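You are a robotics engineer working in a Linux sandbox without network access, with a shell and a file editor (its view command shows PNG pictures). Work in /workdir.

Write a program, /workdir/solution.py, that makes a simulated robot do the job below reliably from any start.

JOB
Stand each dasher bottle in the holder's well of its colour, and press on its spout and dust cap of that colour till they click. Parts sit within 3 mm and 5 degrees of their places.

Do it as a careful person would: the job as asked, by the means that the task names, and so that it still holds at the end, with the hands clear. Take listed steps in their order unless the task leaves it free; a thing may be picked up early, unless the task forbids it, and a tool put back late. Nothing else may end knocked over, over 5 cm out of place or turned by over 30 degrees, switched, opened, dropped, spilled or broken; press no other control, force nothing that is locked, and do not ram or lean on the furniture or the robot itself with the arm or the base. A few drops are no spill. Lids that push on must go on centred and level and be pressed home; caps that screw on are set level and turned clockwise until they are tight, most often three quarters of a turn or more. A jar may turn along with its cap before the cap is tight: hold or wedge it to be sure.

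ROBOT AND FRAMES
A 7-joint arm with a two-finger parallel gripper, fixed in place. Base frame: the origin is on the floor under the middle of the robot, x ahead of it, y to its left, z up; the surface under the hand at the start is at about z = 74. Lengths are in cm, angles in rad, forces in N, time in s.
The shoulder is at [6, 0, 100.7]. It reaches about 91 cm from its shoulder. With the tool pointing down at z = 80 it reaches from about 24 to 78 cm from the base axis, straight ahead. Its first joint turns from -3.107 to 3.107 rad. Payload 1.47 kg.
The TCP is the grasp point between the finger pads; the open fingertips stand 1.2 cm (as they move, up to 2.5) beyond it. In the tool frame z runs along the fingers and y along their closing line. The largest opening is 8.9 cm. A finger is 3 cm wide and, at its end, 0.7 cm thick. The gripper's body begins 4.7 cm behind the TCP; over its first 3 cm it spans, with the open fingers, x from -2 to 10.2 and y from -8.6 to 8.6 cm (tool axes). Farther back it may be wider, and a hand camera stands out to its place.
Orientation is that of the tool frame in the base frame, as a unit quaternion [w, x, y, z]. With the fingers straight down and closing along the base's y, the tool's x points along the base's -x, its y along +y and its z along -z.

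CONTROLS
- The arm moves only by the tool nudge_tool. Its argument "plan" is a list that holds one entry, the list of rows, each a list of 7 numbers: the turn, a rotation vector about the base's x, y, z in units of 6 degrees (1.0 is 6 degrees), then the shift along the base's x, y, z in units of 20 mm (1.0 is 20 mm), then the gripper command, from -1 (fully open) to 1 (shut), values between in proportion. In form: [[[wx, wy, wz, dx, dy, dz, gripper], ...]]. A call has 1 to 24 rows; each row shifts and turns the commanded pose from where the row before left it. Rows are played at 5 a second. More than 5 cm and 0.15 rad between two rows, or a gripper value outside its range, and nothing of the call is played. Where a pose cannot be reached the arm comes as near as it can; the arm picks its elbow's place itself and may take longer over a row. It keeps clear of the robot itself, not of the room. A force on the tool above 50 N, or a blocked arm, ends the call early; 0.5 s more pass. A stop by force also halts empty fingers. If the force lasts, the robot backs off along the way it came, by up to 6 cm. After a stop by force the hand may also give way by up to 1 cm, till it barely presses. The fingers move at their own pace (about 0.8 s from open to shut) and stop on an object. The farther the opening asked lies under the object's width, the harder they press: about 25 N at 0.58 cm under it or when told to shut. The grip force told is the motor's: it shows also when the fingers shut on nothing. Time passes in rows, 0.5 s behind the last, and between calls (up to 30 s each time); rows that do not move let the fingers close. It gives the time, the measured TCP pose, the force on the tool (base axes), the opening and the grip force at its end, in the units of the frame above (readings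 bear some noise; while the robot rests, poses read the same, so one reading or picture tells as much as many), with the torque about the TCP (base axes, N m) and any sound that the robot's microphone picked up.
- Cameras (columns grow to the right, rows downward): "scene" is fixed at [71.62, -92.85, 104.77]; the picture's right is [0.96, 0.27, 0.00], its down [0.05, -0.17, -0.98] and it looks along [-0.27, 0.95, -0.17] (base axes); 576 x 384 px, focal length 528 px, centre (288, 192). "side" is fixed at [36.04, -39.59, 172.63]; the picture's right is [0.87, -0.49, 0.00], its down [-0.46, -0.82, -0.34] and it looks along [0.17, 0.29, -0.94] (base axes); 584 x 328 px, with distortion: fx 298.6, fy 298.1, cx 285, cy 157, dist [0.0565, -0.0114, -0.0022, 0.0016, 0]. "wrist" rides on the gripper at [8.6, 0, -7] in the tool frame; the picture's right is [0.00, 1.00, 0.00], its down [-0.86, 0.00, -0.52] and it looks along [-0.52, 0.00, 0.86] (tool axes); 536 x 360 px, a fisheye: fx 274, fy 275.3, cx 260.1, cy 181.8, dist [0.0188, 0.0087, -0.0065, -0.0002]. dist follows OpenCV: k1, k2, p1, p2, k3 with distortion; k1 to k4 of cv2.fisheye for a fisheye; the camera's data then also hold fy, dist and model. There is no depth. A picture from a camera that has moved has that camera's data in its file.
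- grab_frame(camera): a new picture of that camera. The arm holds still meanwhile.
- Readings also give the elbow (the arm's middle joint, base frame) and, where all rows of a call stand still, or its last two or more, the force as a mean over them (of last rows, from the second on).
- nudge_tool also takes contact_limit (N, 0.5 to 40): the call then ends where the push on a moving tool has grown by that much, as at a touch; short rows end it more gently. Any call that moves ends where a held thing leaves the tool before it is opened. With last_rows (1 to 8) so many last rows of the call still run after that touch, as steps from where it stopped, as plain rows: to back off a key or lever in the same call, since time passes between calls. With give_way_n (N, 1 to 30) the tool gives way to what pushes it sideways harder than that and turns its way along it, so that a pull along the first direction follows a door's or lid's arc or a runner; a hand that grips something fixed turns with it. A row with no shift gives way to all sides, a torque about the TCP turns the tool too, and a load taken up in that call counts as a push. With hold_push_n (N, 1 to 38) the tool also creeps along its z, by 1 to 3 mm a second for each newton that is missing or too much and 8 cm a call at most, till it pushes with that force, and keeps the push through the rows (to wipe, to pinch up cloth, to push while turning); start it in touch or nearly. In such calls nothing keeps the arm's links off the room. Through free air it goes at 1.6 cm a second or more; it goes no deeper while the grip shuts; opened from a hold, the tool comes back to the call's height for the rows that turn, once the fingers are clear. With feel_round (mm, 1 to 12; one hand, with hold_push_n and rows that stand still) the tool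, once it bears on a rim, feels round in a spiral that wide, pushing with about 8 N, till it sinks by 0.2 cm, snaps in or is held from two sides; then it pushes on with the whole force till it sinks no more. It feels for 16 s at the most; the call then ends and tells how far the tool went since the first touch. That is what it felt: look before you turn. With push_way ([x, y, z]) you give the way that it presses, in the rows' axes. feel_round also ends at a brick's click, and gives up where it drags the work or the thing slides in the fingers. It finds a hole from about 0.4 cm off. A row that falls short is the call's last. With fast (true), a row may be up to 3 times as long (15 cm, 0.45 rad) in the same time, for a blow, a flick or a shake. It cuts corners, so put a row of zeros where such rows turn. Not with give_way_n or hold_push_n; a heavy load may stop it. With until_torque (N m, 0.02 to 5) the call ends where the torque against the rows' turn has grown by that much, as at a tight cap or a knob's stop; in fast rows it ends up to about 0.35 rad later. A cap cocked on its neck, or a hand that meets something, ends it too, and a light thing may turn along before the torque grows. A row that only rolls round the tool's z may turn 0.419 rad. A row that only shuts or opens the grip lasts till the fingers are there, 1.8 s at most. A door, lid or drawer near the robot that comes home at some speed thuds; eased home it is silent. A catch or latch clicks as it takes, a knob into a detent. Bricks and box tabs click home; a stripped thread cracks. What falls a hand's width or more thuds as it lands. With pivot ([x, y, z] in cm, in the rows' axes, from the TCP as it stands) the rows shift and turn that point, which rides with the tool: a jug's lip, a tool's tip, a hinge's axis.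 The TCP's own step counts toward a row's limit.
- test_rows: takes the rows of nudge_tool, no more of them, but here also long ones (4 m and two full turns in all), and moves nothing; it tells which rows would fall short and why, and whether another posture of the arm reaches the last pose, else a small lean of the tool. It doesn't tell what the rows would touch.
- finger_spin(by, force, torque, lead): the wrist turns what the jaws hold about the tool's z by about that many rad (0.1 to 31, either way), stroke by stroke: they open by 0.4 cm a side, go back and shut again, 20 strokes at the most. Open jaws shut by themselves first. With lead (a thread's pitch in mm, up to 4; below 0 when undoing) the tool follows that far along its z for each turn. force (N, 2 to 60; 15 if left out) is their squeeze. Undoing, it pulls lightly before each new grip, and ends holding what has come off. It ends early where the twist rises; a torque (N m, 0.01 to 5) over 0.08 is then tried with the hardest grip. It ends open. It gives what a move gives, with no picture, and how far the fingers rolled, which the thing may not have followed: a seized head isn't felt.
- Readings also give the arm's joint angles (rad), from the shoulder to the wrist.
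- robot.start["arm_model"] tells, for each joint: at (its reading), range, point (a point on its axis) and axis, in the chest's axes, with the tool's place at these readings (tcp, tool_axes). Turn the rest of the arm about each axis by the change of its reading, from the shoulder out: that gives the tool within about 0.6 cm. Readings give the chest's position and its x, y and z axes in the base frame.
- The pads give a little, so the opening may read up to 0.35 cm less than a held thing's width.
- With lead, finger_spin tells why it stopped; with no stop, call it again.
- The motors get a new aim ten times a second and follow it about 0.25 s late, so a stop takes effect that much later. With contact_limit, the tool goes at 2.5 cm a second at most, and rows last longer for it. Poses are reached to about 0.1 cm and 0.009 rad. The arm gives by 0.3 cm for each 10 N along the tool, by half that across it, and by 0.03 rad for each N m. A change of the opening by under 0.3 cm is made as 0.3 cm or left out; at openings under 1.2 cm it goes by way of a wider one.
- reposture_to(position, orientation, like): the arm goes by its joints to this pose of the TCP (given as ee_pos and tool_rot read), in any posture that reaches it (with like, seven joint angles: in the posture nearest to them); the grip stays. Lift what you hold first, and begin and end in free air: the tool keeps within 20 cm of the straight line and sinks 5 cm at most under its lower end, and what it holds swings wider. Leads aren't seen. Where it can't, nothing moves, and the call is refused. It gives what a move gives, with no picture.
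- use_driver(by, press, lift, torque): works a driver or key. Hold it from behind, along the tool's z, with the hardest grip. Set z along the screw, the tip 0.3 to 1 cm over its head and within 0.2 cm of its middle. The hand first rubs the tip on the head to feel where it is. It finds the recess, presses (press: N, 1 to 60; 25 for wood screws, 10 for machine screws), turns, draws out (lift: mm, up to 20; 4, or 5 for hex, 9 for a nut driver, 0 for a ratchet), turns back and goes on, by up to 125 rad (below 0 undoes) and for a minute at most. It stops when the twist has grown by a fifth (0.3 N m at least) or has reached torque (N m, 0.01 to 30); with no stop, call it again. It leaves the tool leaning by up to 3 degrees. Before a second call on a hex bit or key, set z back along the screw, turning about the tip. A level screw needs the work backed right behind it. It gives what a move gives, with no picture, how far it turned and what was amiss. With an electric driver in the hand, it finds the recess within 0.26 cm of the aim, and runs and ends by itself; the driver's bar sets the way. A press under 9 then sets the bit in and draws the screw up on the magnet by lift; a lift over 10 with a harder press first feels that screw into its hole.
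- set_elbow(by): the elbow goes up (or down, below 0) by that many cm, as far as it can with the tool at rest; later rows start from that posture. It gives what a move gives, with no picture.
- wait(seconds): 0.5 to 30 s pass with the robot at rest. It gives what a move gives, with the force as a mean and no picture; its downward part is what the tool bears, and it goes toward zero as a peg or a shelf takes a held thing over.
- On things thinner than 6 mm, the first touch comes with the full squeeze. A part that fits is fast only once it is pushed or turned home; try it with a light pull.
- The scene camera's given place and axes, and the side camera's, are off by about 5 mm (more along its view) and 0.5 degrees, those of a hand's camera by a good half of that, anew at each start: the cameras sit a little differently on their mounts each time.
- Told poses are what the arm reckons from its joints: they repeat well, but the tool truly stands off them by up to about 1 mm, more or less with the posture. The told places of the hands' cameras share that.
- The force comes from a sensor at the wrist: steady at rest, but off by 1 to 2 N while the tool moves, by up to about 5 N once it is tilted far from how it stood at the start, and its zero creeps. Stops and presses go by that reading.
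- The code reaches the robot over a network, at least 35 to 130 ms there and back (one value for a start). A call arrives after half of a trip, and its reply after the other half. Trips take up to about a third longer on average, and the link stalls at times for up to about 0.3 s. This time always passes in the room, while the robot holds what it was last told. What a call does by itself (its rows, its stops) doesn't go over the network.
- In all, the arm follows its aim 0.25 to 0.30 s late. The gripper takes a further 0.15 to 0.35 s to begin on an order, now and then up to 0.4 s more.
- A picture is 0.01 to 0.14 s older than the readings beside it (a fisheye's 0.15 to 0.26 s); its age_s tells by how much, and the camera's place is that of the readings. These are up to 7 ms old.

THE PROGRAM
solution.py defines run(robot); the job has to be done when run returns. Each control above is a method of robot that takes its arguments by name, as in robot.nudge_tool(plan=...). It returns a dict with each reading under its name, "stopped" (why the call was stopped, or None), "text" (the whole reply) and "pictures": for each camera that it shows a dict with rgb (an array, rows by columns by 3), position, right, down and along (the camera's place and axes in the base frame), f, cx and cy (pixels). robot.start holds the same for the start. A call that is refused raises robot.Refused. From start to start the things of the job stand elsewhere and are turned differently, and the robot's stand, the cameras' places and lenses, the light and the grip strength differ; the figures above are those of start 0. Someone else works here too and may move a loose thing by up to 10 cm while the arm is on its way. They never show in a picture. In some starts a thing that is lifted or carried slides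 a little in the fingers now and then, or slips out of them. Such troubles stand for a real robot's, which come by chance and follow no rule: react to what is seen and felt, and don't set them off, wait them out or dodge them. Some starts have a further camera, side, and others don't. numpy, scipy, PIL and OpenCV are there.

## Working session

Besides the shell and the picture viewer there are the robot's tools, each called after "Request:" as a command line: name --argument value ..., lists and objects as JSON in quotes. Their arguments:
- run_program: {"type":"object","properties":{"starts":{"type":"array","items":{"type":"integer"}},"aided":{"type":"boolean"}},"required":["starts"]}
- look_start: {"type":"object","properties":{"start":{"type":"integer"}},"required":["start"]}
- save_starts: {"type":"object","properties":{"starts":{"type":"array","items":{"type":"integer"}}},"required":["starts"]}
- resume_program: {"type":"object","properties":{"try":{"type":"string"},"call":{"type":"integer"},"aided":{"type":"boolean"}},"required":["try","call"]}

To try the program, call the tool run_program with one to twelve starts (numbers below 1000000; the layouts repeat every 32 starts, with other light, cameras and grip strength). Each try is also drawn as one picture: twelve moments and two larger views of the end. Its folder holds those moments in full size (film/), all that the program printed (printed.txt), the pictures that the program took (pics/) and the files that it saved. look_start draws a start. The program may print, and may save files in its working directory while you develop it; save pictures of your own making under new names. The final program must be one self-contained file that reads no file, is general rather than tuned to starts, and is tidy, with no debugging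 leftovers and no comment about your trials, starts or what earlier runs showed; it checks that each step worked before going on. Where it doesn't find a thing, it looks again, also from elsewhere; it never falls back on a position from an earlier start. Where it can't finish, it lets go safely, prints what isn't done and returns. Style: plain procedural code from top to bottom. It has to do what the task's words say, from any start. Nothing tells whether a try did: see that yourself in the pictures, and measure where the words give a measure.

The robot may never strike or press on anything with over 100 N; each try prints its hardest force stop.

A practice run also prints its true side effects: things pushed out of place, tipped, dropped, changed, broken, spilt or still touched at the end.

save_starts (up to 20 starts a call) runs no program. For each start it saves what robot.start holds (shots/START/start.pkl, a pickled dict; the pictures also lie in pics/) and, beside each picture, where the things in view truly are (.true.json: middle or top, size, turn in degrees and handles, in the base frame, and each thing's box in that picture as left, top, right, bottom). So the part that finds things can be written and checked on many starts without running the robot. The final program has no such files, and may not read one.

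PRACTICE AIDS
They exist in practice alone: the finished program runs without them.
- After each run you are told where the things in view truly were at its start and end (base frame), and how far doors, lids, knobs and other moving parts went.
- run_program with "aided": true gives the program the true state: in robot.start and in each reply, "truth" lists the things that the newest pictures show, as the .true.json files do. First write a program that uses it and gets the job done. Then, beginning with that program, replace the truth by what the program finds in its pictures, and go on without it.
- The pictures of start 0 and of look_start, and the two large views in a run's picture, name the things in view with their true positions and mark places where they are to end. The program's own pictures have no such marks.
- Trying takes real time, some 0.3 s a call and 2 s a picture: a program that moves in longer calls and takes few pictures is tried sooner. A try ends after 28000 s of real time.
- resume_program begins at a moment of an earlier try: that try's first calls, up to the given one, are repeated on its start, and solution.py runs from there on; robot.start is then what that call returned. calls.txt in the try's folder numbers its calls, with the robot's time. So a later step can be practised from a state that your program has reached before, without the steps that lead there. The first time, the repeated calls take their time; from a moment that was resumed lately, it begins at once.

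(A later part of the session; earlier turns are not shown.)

Request:
run_program --starts '[224,225,226,227,228,229,230,231,238,239,247,249]'

```text
start 224: the program ran to its end; ended at 918 s after 458 calls; force stops 0; side effects: none; picture: runs/033_start224/film.png
truly, at the start (base frame, cm): red dasher bottle middle [57.0, 20.8, 79.2], turned 177.0 degrees; yellow dasher bottle middle [35.8, 5.4, 79.2], turned 53.0 degrees; green dasher bottle middle [54.1, 10.1, 79.2], turned -30.0 degrees; blue dasher bottle middle [62.9, 15.6, 79.2], turned -136.0 degrees; purple dasher bottle middle [69.9, -1.0, 79.2], turned -55.0 degrees; red spout middle [54.5, -22.1, 75.3], turned -137.0 degrees; red dust cap middle [51.5, -26.7, 74.8], turned 88.0 degrees; yellow spout middle [81.7, -5.7, 75.3], turned -121.0 degrees; yellow dust cap middle [31.5, -1.1, 74.8], turned 70.0 degrees; green spout middle [67.6, -21.0, 75.3], turned -148.0 degrees; green dust cap middle [34.4, -7.7, 74.8], turned 170.0 degrees; blue spout middle [78.3, -8.8, 75.3], turned -8.0 degrees; blue dust cap middle [46.8, -22.3, 74.8], turned -58.0 degrees; purple spout middle [43.7, -15.1, 75.3], turned 154.0 degrees; purple dust cap middle [35.9, -13.7, 74.8], turned -78.0 degrees; spout block middle [46.8, -7.6, 75.3], turned -45.0 degrees
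truly, at the end (base frame, cm): red dasher bottle middle [43.8, 8.5, 80.2], turned 162.0 degrees; yellow dasher bottle middle [48.6, 3.9, 80.2], turned 53.0 degrees; green dasher bottle middle [53.4, -1.2, 80.2], turned -49.0 degrees; blue dasher bottle middle [58.1, -5.9, 80.2], turned -164.0 degrees; purple dasher bottle middle [62.9, -10.6, 80.2], turned -70.0 degrees; red spout middle [43.8, 8.5, 86.9], turned -84.0 degrees; red dust cap middle [43.8, 8.5, 88.6], turned 15.0 degrees; yellow spout middle [48.6, 3.9, 86.9], turned -15.0 degrees; yellow dust cap middle [48.6, 3.9, 88.6], turned 78.0 degrees; green spout middle [53.4, -1.2, 86.9], turned 68.0 degrees; green dust cap middle [53.4, -1.2, 88.6], turned 82.0 degrees; blue spout middle [58.1, -5.9, 86.9], turned -39.0 degrees; blue dust cap middle [58.1, -5.9, 88.6], turned 75.0 degrees; purple spout middle [62.9, -10.6, 86.9], turned 174.0 degrees; purple dust cap middle [62.9, -10.6, 88.6], turned 72.0 degrees; spout block middle [46.8, -7.6, 75.3], turned -45.0 degrees
The blue spout was not picked up.
All bottles stand in their wells with spouts and dust caps on.

start 225: the program ran to its end; ended at 992 s after 539 calls; force stops 0; side effects: none; picture: runs/033_start225/film.png
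truly, at the start (base frame, cm): red dasher bottle middle [51.7, 43.4, 79.2], turned 126.0 degrees; yellow dasher bottle middle [38.7, 62.5, 79.2], turned 54.0 degrees; green dasher bottle middle [56.4, 30.3, 79.2], turned -66.0 degrees; blue dasher bottle middle [61.7, 39.3, 79.2], turned -16.0 degrees; purple dasher bottle middle [36.4, 21.0, 79.2], turned -74.0 degrees; red spout middle [43.9, 58.9, 75.3], turned 136.0 degrees; red dust cap middle [42.7, 48.7, 74.8], turned -152.0 degrees; yellow spout middle [52.7, 25.0, 75.3], turned -77.0 degrees; yellow dust cap middle [17.1, 42.5, 74.8], turned -81.0 degrees; green spout middle [36.4, 54.7, 75.3], turned 54.0 degrees; green dust cap middle [26.2, 33.1, 74.8], turned 179.0 degrees; blue spout middle [47.3, 53.1, 75.3], turned 178.0 degrees; blue dust cap middle [44.3, 17.8, 74.8], turned -138.0 degrees; purple spout middle [44.5, 36.0, 78.1], turned -169.0 degrees; purple dust cap middle [22.0, 47.6, 74.8], turned 24.0 degrees; spout block middle [32.7, 34.8, 75.3], turned -45.0 degrees
truly, at the end (base frame, cm): red dasher bottle middle [29.5, 51.0, 80.2], turned 157.0 degrees; yellow dasher bottle middle [34.5, 46.2, 80.2], turned 55.0 degrees; green dasher bottle middle [39.2, 41.3, 80.2], turned -51.0 degrees; blue dasher bottle middle [43.9, 36.6, 80.2], turned -2.0 degrees; purple dasher bottle middle [48.8, 31.8, 80.2], turned -74.0 degrees; red spout middle [29.5, 51.0, 86.9], turned -7.0 degrees; red dust cap middle [29.5, 51.0, 88.6], turned 175.0 degrees; yellow spout middle [34.5, 46.2, 86.9], turned -5.0 degrees; yellow dust cap middle [34.5, 46.2, 88.6], turned -82.0 degrees; green spout middle [39.2, 41.3, 86.9], turned 94.0 degrees; green dust cap middle [39.2, 41.3, 88.6], turned -105.0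 degrees; blue spout middle [43.9, 36.6, 86.9], turned -128.0 degrees; blue dust cap middle [43.9, 36.6, 88.6], turned -124.0 degrees; purple spout middle [48.8, 31.8, 86.9], turned -153.0 degrees; purple dust cap middle [48.8, 31.8, 88.6], turned -67.0 degrees; spout block middle [32.7, 34.8, 75.3], turned -45.0 degrees
The green spout was not picked up.
All bottles stand in their wells with spouts and dust caps on.

start 226: the program ran to its end; ended at 759 s after 387 calls; force stops 0; side effects: none; picture: runs/033_start226/film.png
truly, at the start (base frame, cm): red dasher bottle middle [47.4, 21.9, 79.2], turned 166.0 degrees; yellow dasher bottle middle [70.0, 1.1, 79.2], turned -146.0 degrees; green dasher bottle middle [78.1, 7.0, 79.2], turned 54.0 degrees; blue dasher bottle middle [62.0, 10.6, 79.2], turned -140.0 degrees; purple dasher bottle middle [59.7, 22.4, 79.2], turned -110.0 degrees; red spout middle [52.1, 26.7, 75.3], turned -140.0 degrees; red dust cap middle [40.9, -4.4, 74.8], turned 155.0 degrees; yellow spout middle [45.4, -10.7, 75.3], turned -152.0 degrees; yellow dust cap middle [32.9, 11.7, 74.8], turned 50.0 degrees; green spout middle [73.1, 11.5, 75.3], turned -13.0 degrees; green dust cap middle [74.2, -8.5, 74.8], turned -123.0 degrees; blue spout middle [31.4, 0.5, 75.3], turned -156.0 degrees; blue dust cap middle [56.5, 16.5, 74.8], turned 146.0 degrees; purple spout middle [57.1, -20.7, 75.3], turned 166.0 degrees; purple dust cap middle [26.7, 5.9, 74.8], turned 58.0 degrees; spout block middle [46.8, -0.6, 75.3], turned -45.0 degrees
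truly, at the end (base frame, cm): red dasher bottle middle [43.7, 15.7, 80.2], turned 166.0 degrees; yellow dasher bottle middle [48.5, 10.8, 80.2], turned -145.0 degrees; green dasher bottle middle [53.4, 5.9, 80.2], turned 54.0 degrees; blue dasher bottle middle [58.1, 1.2, 80.2], turned -155.0 degrees; purple dasher bottle middle [63.1, -3.7, 80.2], turned -138.0 degrees; red spout middle [43.7, 15.7, 86.9], turned 54.0 degrees; red dust cap middle [43.7, 15.7, 88.6], turned 63.0 degrees; yellow spout middle [48.5, 10.8, 86.9], turned 69.0 degrees; yellow dust cap middle [48.5, 10.8, 88.6], turned 87.0 degrees; green spout middle [53.4, 5.9, 86.9], turned 69.0 degrees; green dust cap middle [53.4, 5.9, 88.6], turned 40.0 degrees; blue spout middle [58.1, 1.2, 86.9], turned 81.0 degrees; blue dust cap middle [58.1, 1.2, 88.6], turned 78.0 degrees; purple spout middle [63.1, -3.7, 86.9], turned 175.0 degrees; purple dust cap middle [63.1, -3.7, 88.6], turned -157.0 degrees; spout block middle [46.8, -0.6, 75.3], turned -45.0 degrees
All bottles stand in their wells with spouts and dust caps on.

start 227: the program ran to its end; ended at 845 s after 446 calls; force stops 0; side effects: none; picture: runs/033_start227/film.png
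truly, at the start (base frame, cm): red dasher bottle middle [43.9, 54.5, 79.2], turned 66.0 degrees; yellow dasher bottle middle [29.5, 42.6, 79.2], turned -4.0 degrees; green dasher bottle middle [55.5, 52.0, 79.2], turned 90.0 degrees; blue dasher bottle middle [40.7, 18.6, 79.2], turned 39.0 degrees; purple dasher bottle middle [44.9, 47.4, 79.2], turned -7.0 degrees; red spout middle [35.2, 54.5, 75.3], turned -48.0 degrees; red dust cap middle [57.0, 45.4, 74.8], turned -43.0 degrees; yellow spout middle [30.5, 20.8, 75.3], turned -112.0 degrees; yellow dust cap middle [52.8, 21.4, 74.8], turned -1.0 degrees; green spout middle [41.9, 36.6, 78.1], turned 106.0 degrees; green dust cap middle [68.7, 23.2, 74.8], turned 84.0 degrees; blue spout middle [27.7, 50.9, 75.3], turned -171.0 degrees; blue dust cap middle [67.8, 47.1, 74.8], turned -171.0 degrees; purple spout middle [37.5, 44.4, 75.3], turned 92.0 degrees; purple dust cap middle [31.9, 29.7, 74.8], turned -160.0 degrees; spout block middle [48.5, 27.7, 75.3], turned 0.0 degrees
truly, at the end (base frame, cm): red dasher bottle middle [34.9, 37.0, 80.2], turned 66.0 degrees; yellow dasher bottle middle [41.7, 37.1, 80.2], turned -18.0 degrees; green dasher bottle middle [48.5, 36.9, 80.2], turned 76.0 degrees; blue dasher bottle middle [55.3, 36.9, 80.2], turned 39.0 degrees; purple dasher bottle middle [62.1, 37.1, 80.2], turned -21.0 degrees; red spout middle [34.9, 37.0, 86.9], turned 114.0 degrees; red dust cap middle [34.9, 37.0, 88.6], turned 84.0 degrees; yellow spout middle [41.7, 37.1, 86.9], turned -152.0 degrees; yellow dust cap middle [41.7, 37.1, 88.6], turned 123.0 degrees; green spout middle [48.5, 36.9, 86.9], turned 33.0 degrees; green dust cap middle [48.5, 36.9, 88.6], turned -32.0 degrees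; blue spout middle [55.3, 36.9, 86.9], turned -68.0 degrees; blue dust cap middle [55.3, 36.9, 88.6], turned -66.0 degrees; purple spout middle [62.1, 37.1, 86.9], turned -129.0 degrees; purple dust cap middle [62.1, 37.1, 88.6], turned -97.0 degrees; spout block middle [48.5, 27.7, 75.3], turned 0.0 degrees
All bottles stand in their wells with spouts and dust caps on.

start 228: the program ran to its end; ended at 830 s after 415 calls; force stops 0; side effects: none; picture: runs/033_start228/film.png
truly, at the start (base frame, cm): red dasher bottle middle [62.9, 31.7, 79.2], turned 156.0 degrees; yellow dasher bottle middle [53.5, 53.1, 79.2], turned 44.0 degrees; green dasher bottle middle [60.7, 43.7, 79.2], turned -60.0 degrees; blue dasher bottle middle [49.8, 43.0, 79.2], turned -23.0 degrees; purple dasher bottle middle [46.3, 57.9, 79.2], turned 148.0 degrees; red spout middle [50.0, 15.4, 75.3], turned 173.0 degrees; red dust cap middle [45.7, 22.0, 74.8], turned 135.0 degrees; yellow spout middle [27.5, 29.1, 75.3], turned 121.0 degrees; yellow dust cap middle [42.9, 18.0, 74.8], turned -32.0 degrees; green spout middle [20.4, 46.6, 75.3], turned 170.0 degrees; green dust cap middle [16.6, 33.2, 74.8], turned 173.0 degrees; blue spout middle [37.7, 55.7, 75.3], turned -133.0 degrees; blue dust cap middle [54.0, 24.1, 74.8], turned -110.0 degrees; purple spout middle [24.5, 54.0, 75.3], turned 131.0 degrees; purple dust cap middle [20.2, 37.0, 75.8], turned -141.0 degrees; spout block middle [32.7, 34.8, 75.3], turned -45.0 degrees
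truly, at the end (base frame, cm): red dasher bottle middle [29.6, 51.0, 80.2], turned -174.0 degrees; yellow dasher bottle middle [34.4, 46.1, 80.2], turned 44.0 degrees; green dasher bottle middle [39.2, 41.3, 80.2], turned -46.0 degrees; blue dasher bottle middle [44.0, 36.6, 80.2], turned -22.0 degrees; purple dasher bottle middle [48.9, 31.7, 80.2], turned 117.0 degrees; red spout middle [29.6, 51.0, 86.9], turned -24.0 degrees; red dust cap middle [29.6, 51.0, 88.6], turned 165.0 degrees; yellow spout middle [34.4, 46.1, 86.9], turned -162.0 degrees; yellow dust cap middle [34.4, 46.1, 88.6], turned -115.0 degrees; green spout middle [39.1, 41.3, 86.9], turned -160.0 degrees; green dust cap middle [39.1, 41.3, 88.6], turned -120.0 degrees; blue spout middle [44.0, 36.6, 86.9], turned -38.0 degrees; blue dust cap middle [44.0, 36.6, 88.6], turned -142.0 degrees; purple spout middle [48.9, 31.7, 86.9], turned -55.0 degrees; purple dust cap middle [48.9, 31.7, 88.6], turned -173.0 degrees; spout block middle [32.7, 34.8, 75.3], turned -45.0 degrees
The blue dust cap was not picked up.
All bottles stand in their wells with spouts and dust caps on.

start 229: the program ran to its end; ended at 969 s after 501 calls; force stops 0; side effects: none; picture: runs/033_start229/film.png
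truly, at the start (base frame, cm): red dasher bottle middle [31.6, 48.3, 79.2], turned -129.0 degrees; yellow dasher bottle middle [48.3, 53.9, 79.2], turned 74.0 degrees; green dasher bottle middle [34.1, 56.6, 79.2], turned -161.0 degrees; blue dasher bottle middle [44.9, 44.0, 79.2], turned 97.0 degrees; purple dasher bottle middle [65.9, 45.4, 79.2], turned -60.0 degrees; red spout middle [71.9, 37.0, 75.3], turned -55.0 degrees; red dust cap middle [72.0, 50.1, 74.8], turned -91.0 degrees; yellow spout middle [65.1, 18.1, 75.3], turned -160.0 degrees; yellow dust cap middle [30.3, 27.5, 74.8], turned -57.0 degrees; green spout middle [55.7, 48.8, 75.3], turned -63.0 degrees; green dust cap middle [31.4, 19.8, 74.8], turned 92.0 degrees; blue spout middle [44.8, 21.2, 75.3], turned -106.0 degrees; blue dust cap middle [70.4, 28.7, 74.8], turned 35.0 degrees; purple spout middle [53.8, 17.4, 75.3], turned -70.0 degrees; purple dust cap middle [38.6, 46.0, 74.8], turned -130.0 degrees
truly, at the end (base frame, cm): red dasher bottle middle [35.0, 36.9, 80.2], turned -145.0 degrees; yellow dasher bottle middle [41.7, 36.9, 80.2], turned 75.0 degrees; green dasher bottle middle [48.4, 37.1, 80.2], turned -177.0 degrees; blue dasher bottle middle [55.4, 37.0, 80.2], turned 86.0 degrees; purple dasher bottle middle [62.0, 37.0, 80.2], turned -76.0 degrees; red spout middle [35.0, 36.9, 86.9], turned 150.0 degrees; red dust cap middle [35.0, 36.9, 88.6], turned 115.0 degrees; yellow spout middle [41.7, 36.9, 86.9], turned 114.0 degrees; yellow dust cap middle [41.7, 36.9, 88.6], turned 138.0 degrees; green spout middle [48.4, 37.1, 86.9], turned -85.0 degrees; green dust cap middle [48.4, 37.1, 88.6], turned -37.0 degrees; blue spout middle [55.4, 37.0, 86.9], turned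 -86.0 degrees; blue dust cap middle [55.4, 37.0, 88.6], turned -42.0 degrees; purple spout middle [62.0, 37.0, 86.9], turned -140.0 degrees; purple dust cap middle [62.0, 37.0, 88.6], turned -89.0 degrees; spout block middle [48.5, 27.7, 75.3], turned 0.0 degrees
The green dust cap was not picked up.
All bottles stand in their wells with spouts and dust caps on.

start 230: the program ran to its end; ended at 978 s after 496 calls; force stops 0; side effects: none; picture: runs/033_start230/film.png
truly, at the start (base frame, cm): red dasher bottle middle [70.1, -6.7, 79.2], turned -86.0 degrees; yellow dasher bottle middle [60.9, 27.9, 79.2], turned -42.0 degrees; green dasher bottle middle [60.1, -13.7, 79.2], turned 154.0 degrees; blue dasher bottle middle [45.1, 24.5, 79.2], turned 94.0 degrees; purple dasher bottle middle [71.4, 19.6, 79.2], turned -107.0 degrees; red spout middle [71.0, 7.8, 75.3], turned -149.0 degrees; red dust cap middle [62.9, 2.6, 74.8], turned -124.0 degrees; yellow spout middle [38.2, 23.3, 75.3], turned 139.0 degrees; yellow dust cap middle [36.8, 8.9, 74.8], turned 57.0 degrees; green spout middle [31.9, 19.9, 75.3], turned -156.0 degrees; green dust cap middle [36.3, -14.5, 74.8], turned -20.0 degrees; blue spout middle [61.5, 20.2, 75.3], turned 91.0 degrees; blue dust cap middle [63.7, 9.2, 74.8], turned 159.0 degrees; purple spout middle [32.2, -0.2, 75.3], turned 126.0 degrees; purple dust cap middle [35.2, -9.7, 74.8], turned 81.0 degrees; spout block middle [42.7, 6.5, 75.3], turned -90.0 degrees
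truly, at the end (base frame, cm): red dasher bottle middle [51.9, 20.1, 80.2], turned -56.0 degrees; yellow dasher bottle middle [52.1, 13.3, 80.2], turned -42.0 degrees; green dasher bottle middle [52.1, 6.5, 80.2], turned 169.0 degrees; blue dasher bottle middle [52.0, -0.4, 80.2], turned 63.0 degrees; purple dasher bottle middle [52.1, -7.1, 80.2], turned -137.0 degrees; red spout middle [51.9, 20.1, 86.9], turned 96.0 degrees; red dust cap middle [51.9, 20.1, 88.6], turned 108.0 degrees; yellow spout middle [52.1, 13.3, 86.9], turned -4.0 degrees; yellow dust cap middle [52.1, 13.3, 88.6], turned -12.0 degrees; green spout middle [52.1, 6.5, 86.9], turned -38.0 degrees; green dust cap middle [52.1, 6.5, 88.6], turned 134.0 degrees; blue spout middle [52.0, -0.4, 86.9], turned -57.0 degrees; blue dust cap middle [52.0, -0.4, 88.7], turned -8.0 degrees; purple spout middle [52.1, -7.1, 86.9], turned -66.0 degrees; purple dust cap middle [52.1, -7.1, 88.6], turned -61.0 degrees; spout block middle [42.7, 6.5, 75.3], turned -90.0 degrees
The purple spout was not picked up.
The yellow spout did not go into its place.
All bottles stand in their wells with spouts and dust caps on.

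start 231: the program ran to its end; ended at 881 s after 449 calls; force stops 0; side effects: none; picture: runs/033_start231/film.png
truly, at the start (base frame, cm): red dasher bottle middle [62.2, 31.8, 79.2], turned -115.0 degrees; yellow dasher bottle middle [49.1, 46.1, 79.2], turned -101.0 degrees; green dasher bottle middle [37.6, 47.0, 79.2], turned 6.0 degrees; blue dasher bottle middle [38.2, 53.7, 79.2], turned -86.0 degrees; purple dasher bottle middle [70.0, 48.8, 79.2], turned -154.0 degrees; red spout middle [59.0, 44.4, 75.3], turned 145.0 degrees; red dust cap middle [31.6, 18.5, 74.8], turned -6.0 degrees; yellow spout middle [63.5, 24.4, 75.3], turned -122.0 degrees; yellow dust cap middle [24.8, 30.3, 74.8], turned -128.0 degrees; green spout middle [27.1, 49.9, 75.3], turned 159.0 degrees; green dust cap middle [25.2, 24.1, 74.8], turned -39.0 degrees; blue spout middle [53.4, 19.3, 75.3], turned -110.0 degrees; blue dust cap middle [29.0, 30.4, 74.8], turned 78.0 degrees; purple spout middle [41.2, 18.0, 75.3], turned -29.0 degrees; purple dust cap middle [69.6, 35.6, 74.8], turned -154.0 degrees; spout block middle [43.5, 27.7, 75.3], turned 0.0 degrees
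truly, at the end (base frame, cm): red dasher bottle middle [30.0, 37.1, 80.2], turned -84.0 degrees; yellow dasher bottle middle [36.7, 37.1, 80.2], turned -101.0 degrees; green dasher bottle middle [43.5, 36.9, 80.2], turned -9.0 degrees; blue dasher bottle middle [50.2, 36.9, 80.2], turned -100.0 degrees; purple dasher bottle middle [57.0, 36.9, 80.2], turned -154.0 degrees; red spout middle [30.0, 37.1, 86.9], turned 82.0 degrees; red dust cap middle [30.0, 37.1, 88.6], turned 119.0 degrees; yellow spout middle [36.7, 37.1, 86.9], turned 113.0 degrees; yellow dust cap middle [36.7, 37.1, 88.6], turned 79.0 degrees; green spout middle [43.5, 36.9, 86.9], turned 14.0 degrees; green dust cap middle [43.5, 36.9, 88.6], turned 118.0 degrees; blue spout middle [50.2, 36.9, 86.9], turned -125.0 degrees; blue dust cap middle [50.2, 36.9, 88.6], turned -34.0 degrees; purple spout middle [57.0, 36.9, 86.9], turned -65.0 degrees; purple dust cap middle [57.0, 36.9, 88.6], turned -63.0 degrees; spout block middle [43.5, 27.7, 75.3], turned 0.0 degrees
The green spout was not picked up.
All bottles stand in their wells with spouts and dust caps on.

start 238: the program ran to its end; ended at 898 s after 473 calls; force stops 0; side effects: none; picture: runs/033_start238/film.png
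truly, at the start (base frame, cm): red dasher bottle middle [39.1, 8.3, 79.2], turned 29.0 degrees; yellow dasher bottle middle [62.5, 6.4, 79.2], turned -12.0 degrees; green dasher bottle middle [54.1, -19.6, 79.2], turned -21.0 degrees; blue dasher bottle middle [83.3, -6.6, 79.2], turned -50.0 degrees; purple dasher bottle middle [56.7, 15.7, 79.2], turned 79.0 degrees; red spout middle [37.5, -4.9, 75.3], turned 108.0 degrees; red dust cap middle [55.7, 23.4, 74.8], turned 40.0 degrees; yellow spout middle [67.7, 14.7, 75.3], turned -159.0 degrees; yellow dust cap middle [45.1, -7.5, 74.8], turned 3.0 degrees; green spout middle [32.4, 3.7, 75.3], turned 129.0 degrees; green dust cap middle [72.1, -8.8, 75.0], turned 49.0 degrees; blue spout middle [63.5, -11.8, 75.3], turned -148.0 degrees; blue dust cap middle [66.4, -20.1, 74.8], turned 32.0 degrees; purple spout middle [75.9, -1.1, 75.3], turned -161.0 degrees; purple dust cap middle [51.1, -12.8, 74.8], turned -21.0 degrees; spout block middle [50.3, -4.1, 75.3], turned -45.0 degrees
truly, at the end (base frame, cm): red dasher bottle middle [47.2, 12.1, 80.2], turned 30.0 degrees; yellow dasher bottle middle [52.2, 7.3, 80.2], turned -12.0 degrees; green dasher bottle middle [57.0, 2.4, 80.2], turned 9.0 degrees; blue dasher bottle middle [61.8, -2.3, 80.2], turned -49.0 degrees; purple dasher bottle middle [66.6, -7.1, 80.2], turned 49.0 degrees; red spout middle [47.2, 12.1, 86.9], turned 38.0 degrees; red dust cap middle [47.2, 12.1, 88.6], turned 64.0 degrees; yellow spout middle [52.2, 7.3, 86.9], turned 52.0 degrees; yellow dust cap middle [52.2, 7.3, 88.6], turned 82.0 degrees; green spout middle [57.0, 2.4, 86.9], turned 52.0 degrees; green dust cap middle [57.0, 2.4, 88.6], turned 53.0 degrees; blue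 spout middle [61.8, -2.3, 86.9], turned -81.0 degrees; blue dust cap middle [61.8, -2.3, 88.6], turned -101.0 degrees; purple spout middle [66.6, -7.1, 86.9], turned -81.0 degrees; purple dust cap middle [66.6, -7.1, 88.6], turned -117.0 degrees; spout block middle [50.3, -4.1, 75.3], turned -45.0 degrees
The yellow dust cap was not picked up.
All bottles stand in their wells with spouts and dust caps on.

start 239: the program ran to its end; ended at 914 s after 461 calls; force stops 0; side effects: none; picture: runs/033_start239/film.png
truly, at the start (base frame, cm): red dasher bottle middle [49.4, 34.4, 79.2], turned 162.0 degrees; yellow dasher bottle middle [22.0, 59.7, 79.2], turned -110.0 degrees; green dasher bottle middle [66.4, 53.6, 79.2], turned -44.0 degrees; blue dasher bottle middle [26.2, 68.9, 79.2], turned 85.0 degrees; purple dasher bottle middle [37.6, 67.6, 79.2], turned 131.0 degrees; red spout middle [19.7, 49.0, 75.3], turned 154.0 degrees; red dust cap middle [39.1, 58.8, 74.8], turned 56.0 degrees; yellow spout middle [53.9, 70.4, 75.3], turned -128.0 degrees; yellow dust cap middle [41.6, 36.9, 74.8], turned -140.0 degrees; green spout middle [21.7, 40.9, 75.3], turned -6.0 degrees; green dust cap middle [58.6, 48.4, 74.8], turned -92.0 degrees; blue spout middle [32.9, 43.9, 77.9], turned -92.0 degrees; blue dust cap middle [56.3, 46.2, 74.8], turned 146.0 degrees; purple spout middle [29.0, 35.6, 75.3], turned -135.0 degrees; purple dust cap middle [62.6, 42.4, 74.8], turned -166.0 degrees
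truly, at the end (base frame, cm): red dasher bottle middle [25.0, 51.9, 80.2], turned -168.0 degrees; yellow dasher bottle middle [31.8, 52.0, 80.2], turned -125.0 degrees; green dasher bottle middle [38.5, 52.0, 80.2], turned -14.0 degrees; blue dasher bottle middle [45.4, 51.9, 80.2], turned 71.0 degrees; purple dasher bottle middle [52.0, 52.0, 80.2], turned 116.0 degrees; red spout middle [25.0, 51.9, 86.9], turned -132.0 degrees; red dust cap middle [25.0, 51.9, 88.6], turned 171.0 degrees; yellow spout middle [31.8, 52.0, 86.9], turned -40.0 degrees; yellow dust cap middle [31.8, 52.0, 88.6], turned -70.0 degrees; green spout middle [38.5, 52.0, 86.9], turned -96.0 degrees; green dust cap middle [38.5, 52.0, 88.6], turned 138.0 degrees; blue spout middle [45.4, 51.9, 86.9], turned -62.0 degrees; blue dust cap middle [45.4, 51.9, 88.6], turned -148.0 degrees; purple spout middle [52.0, 52.0, 86.9], turned -125.0 degrees; purple dust cap middle [52.0, 52.0, 88.6], turned -79.0 degrees; spout block middle [37.7, 43.8, 75.3], turned -2.0 degrees
All bottles stand in their wells with spouts and dust caps on.

start 247: the program ran to its end; ended at 955 s after 485 calls; force stops 0; side effects: none; picture: runs/033_start247/film.png
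truly, at the start (base frame, cm): red dasher bottle middle [54.6, 25.8, 79.2], turned -12.0 degrees; yellow dasher bottle middle [32.8, 51.6, 79.2], turned 139.0 degrees; green dasher bottle middle [39.6, 61.4, 79.2], turned -31.0 degrees; blue dasher bottle middle [59.0, 51.6, 79.2], turned -77.0 degrees; purple dasher bottle middle [51.0, 50.5, 79.2], turned -12.0 degrees; red spout middle [40.8, 51.7, 75.3], turned -121.0 degrees; red dust cap middle [48.2, 57.5, 74.8], turned 120.0 degrees; yellow spout middle [32.5, 34.3, 75.3], turned -48.0 degrees; yellow dust cap middle [28.3, 42.2, 74.8], turned -98.0 degrees; green spout middle [31.9, 22.3, 75.3], turned -99.0 degrees; green dust cap middle [58.7, 59.5, 74.8], turned -125.0 degrees; blue spout middle [32.0, 60.8, 75.3], turned 95.0 degrees; blue dust cap middle [41.1, 25.4, 74.8], turned 73.0 degrees; purple spout middle [54.7, 42.0, 78.1], turned 102.0 degrees; purple dust cap middle [62.6, 26.0, 74.8], turned -133.0 degrees
truly, at the end (base frame, cm): red dasher bottle middle [35.0, 42.0, 80.2], turned 18.0 degrees; yellow dasher bottle middle [41.8, 42.0, 80.2], turned 124.0 degrees; green dasher bottle middle [48.5, 41.9, 80.2], turned -47.0 degrees; blue dasher bottle middle [55.2, 42.0, 80.2], turned -79.0 degrees; purple dasher bottle middle [62.1, 41.9, 80.2], turned -27.0 degrees; red spout middle [35.0, 42.0, 86.9], turned 130.0 degrees; red dust cap middle [35.0, 42.0, 88.6], turned 97.0 degrees; yellow spout middle [41.8, 42.0, 86.9], turned 128.0 degrees; yellow dust cap middle [41.8, 42.0, 88.6], turned 98.0 degrees; green spout middle [48.5, 41.9, 86.9], turned -84.0 degrees; green dust cap middle [48.5, 41.9, 88.6], turned -36.0 degrees; blue spout middle [55.2, 42.0, 86.9], turned -113.0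 degrees; blue dust cap middle [55.2, 42.0, 88.6], turned -124.0 degrees; purple spout middle [62.1, 41.9, 86.9], turned 57.0 degrees; purple dust cap middle [62.1, 41.9, 88.6], turned -72.0 degrees; spout block middle [48.5, 32.7, 75.3], turned 0.0 degrees
All bottles stand in their wells with spouts and dust caps on.

start 249: the program ran to its end; ended at 920 s after 443 calls; force stops 0; side effects: none; picture: runs/033_start249/film.png
truly, at the start (base frame, cm): red dasher bottle middle [78.2, 6.5, 79.2], turned -131.0 degrees; yellow dasher bottle middle [43.0, 5.8, 79.2], turned -171.0 degrees; green dasher bottle middle [72.9, -20.3, 79.2], turned -169.0 degrees; blue dasher bottle middle [65.8, 26.6, 79.2], turned -86.0 degrees; purple dasher bottle middle [60.0, 20.6, 79.2], turned 157.0 degrees; red spout middle [58.0, 7.6, 77.2], turned -134.0 degrees; red dust cap middle [49.7, -6.1, 74.8], turned -12.0 degrees; yellow spout middle [62.3, -18.5, 75.3], turned -164.0 degrees; yellow dust cap middle [57.2, -13.6, 74.8], turned 18.0 degrees; green spout middle [89.5, -2.5, 75.3], turned 47.0 degrees; green dust cap middle [54.1, -18.3, 74.8], turned -17.0 degrees; blue spout middle [82.6, -15.3, 75.3], turned 169.0 degrees; blue dust cap middle [71.1, -13.1, 74.8], turned -138.0 degrees; purple spout middle [39.1, 0.5, 75.3], turned -125.0 degrees; purple dust cap middle [46.8, -2.2, 74.8], turned -125.0 degrees; spout block middle [57.4, -4.1, 75.3], turned -45.0 degrees
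truly, at the end (base frame, cm): red dasher bottle middle [54.4, 12.0, 80.2], turned -117.0 degrees; yellow dasher bottle middle [59.3, 7.3, 80.2], turned -170.0 degrees; green dasher bottle middle [64.1, 2.4, 80.2], turned -139.0 degrees; blue dasher bottle middle [68.7, -2.4, 80.2], turned -115.0 degrees; purple dasher bottle middle [73.6, -7.2, 80.2], turned 126.0 degrees; red spout middle [54.4, 12.0, 86.9], turned 150.0 degrees; red dust cap middle [54.4, 12.0, 88.6], turned 70.0 degrees; yellow spout middle [59.3, 7.3, 86.9], turned -82.0 degrees; yellow dust cap middle [59.3, 7.3, 88.6], turned -97.0 degrees; green spout middle [64.1, 2.4, 86.9], turned 45.0 degrees; green dust cap middle [64.1, 2.4, 88.6], turned 174.0 degrees; blue spout middle [68.7, -2.4, 86.9], turned -112.0 degrees; blue dust cap middle [68.7, -2.4, 88.6], turned 180.0 degrees; purple spout middle [73.6, -7.2, 86.9], turned -173.0 degrees; purple dust cap middle [73.6, -7.2, 88.6], turned -120.0 degrees; spout block middle [57.4, -4.1, 75.3], turned -45.0 degrees
The green spout was not picked up.
All bottles stand in their wells with spouts and dust caps on.
```

```bash
cd /workdir && cmp solution.py solution_v7_final.py && echo same && wc -l solution.py && ls runs | tail -15 && grep -nE "open\(|pickle|truth|imwrite|\.save\(" solution.py
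```

```text
same
1440 solution.py
032_start15
032_start3
032_start5
033_start224
033_start225
033_start226
033_start227
033_start228
033_start229
033_start230
033_start231
033_start238
033_start239
033_start247
033_start249
```

```bash
cd /workdir && for d in runs/033_*; do echo "== $d"; ls $d | tr '\n' ' '; echo; cat $d/printed.txt | tail -8; done
```

```text
== runs/033_start224
calls.txt film film.png pics printed.txt solution.py 
The blue spout was not picked up.
All bottles stand in their wells with spouts and dust caps on.
== runs/033_start225
calls.txt film film.png pics printed.txt solution.py 
The green spout was not picked up.
All bottles stand in their wells with spouts and dust caps on.
== runs/033_start226
calls.txt film film.png pics printed.txt solution.py 
All bottles stand in their wells with spouts and dust caps on.
== runs/033_start227
calls.txt film film.png pics printed.txt solution.py 
All bottles stand in their wells with spouts and dust caps on.
== runs/033_start228
calls.txt film film.png pics printed.txt solution.py 
The blue dust cap was not picked up.
All bottles stand in their wells with spouts and dust caps on.
== runs/033_start229
calls.txt film film.png pics printed.txt solution.py 
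The green dust cap was not picked up.
All bottles stand in their wells with spouts and dust caps on.
== runs/033_start230
calls.txt film film.png pics printed.txt solution.py 
The purple spout was not picked up.
The yellow spout did not go into its place.
All bottles stand in their wells with spouts and dust caps on.
== runs/033_start231
calls.txt film film.png pics printed.txt solution.py 
The green spout was not picked up.
All bottles stand in their wells with spouts and dust caps on.
== runs/033_start238
calls.txt film film.png pics printed.txt solution.py 
The yellow dust cap was not picked up.
All bottles stand in their wells with spouts and dust caps on.
== runs/033_start239
calls.txt film film.png pics printed.txt solution.py 
All bottles stand in their wells with spouts and dust caps on.
== runs/033_start247
calls.txt film film.png pics printed.txt solution.py 
All bottles stand in their wells with spouts and dust caps on.
== runs/033_start249
calls.txt film film.png pics printed.txt solution.py 
The green spout was not picked up.
All bottles stand in their wells with spouts and dust caps on.
```

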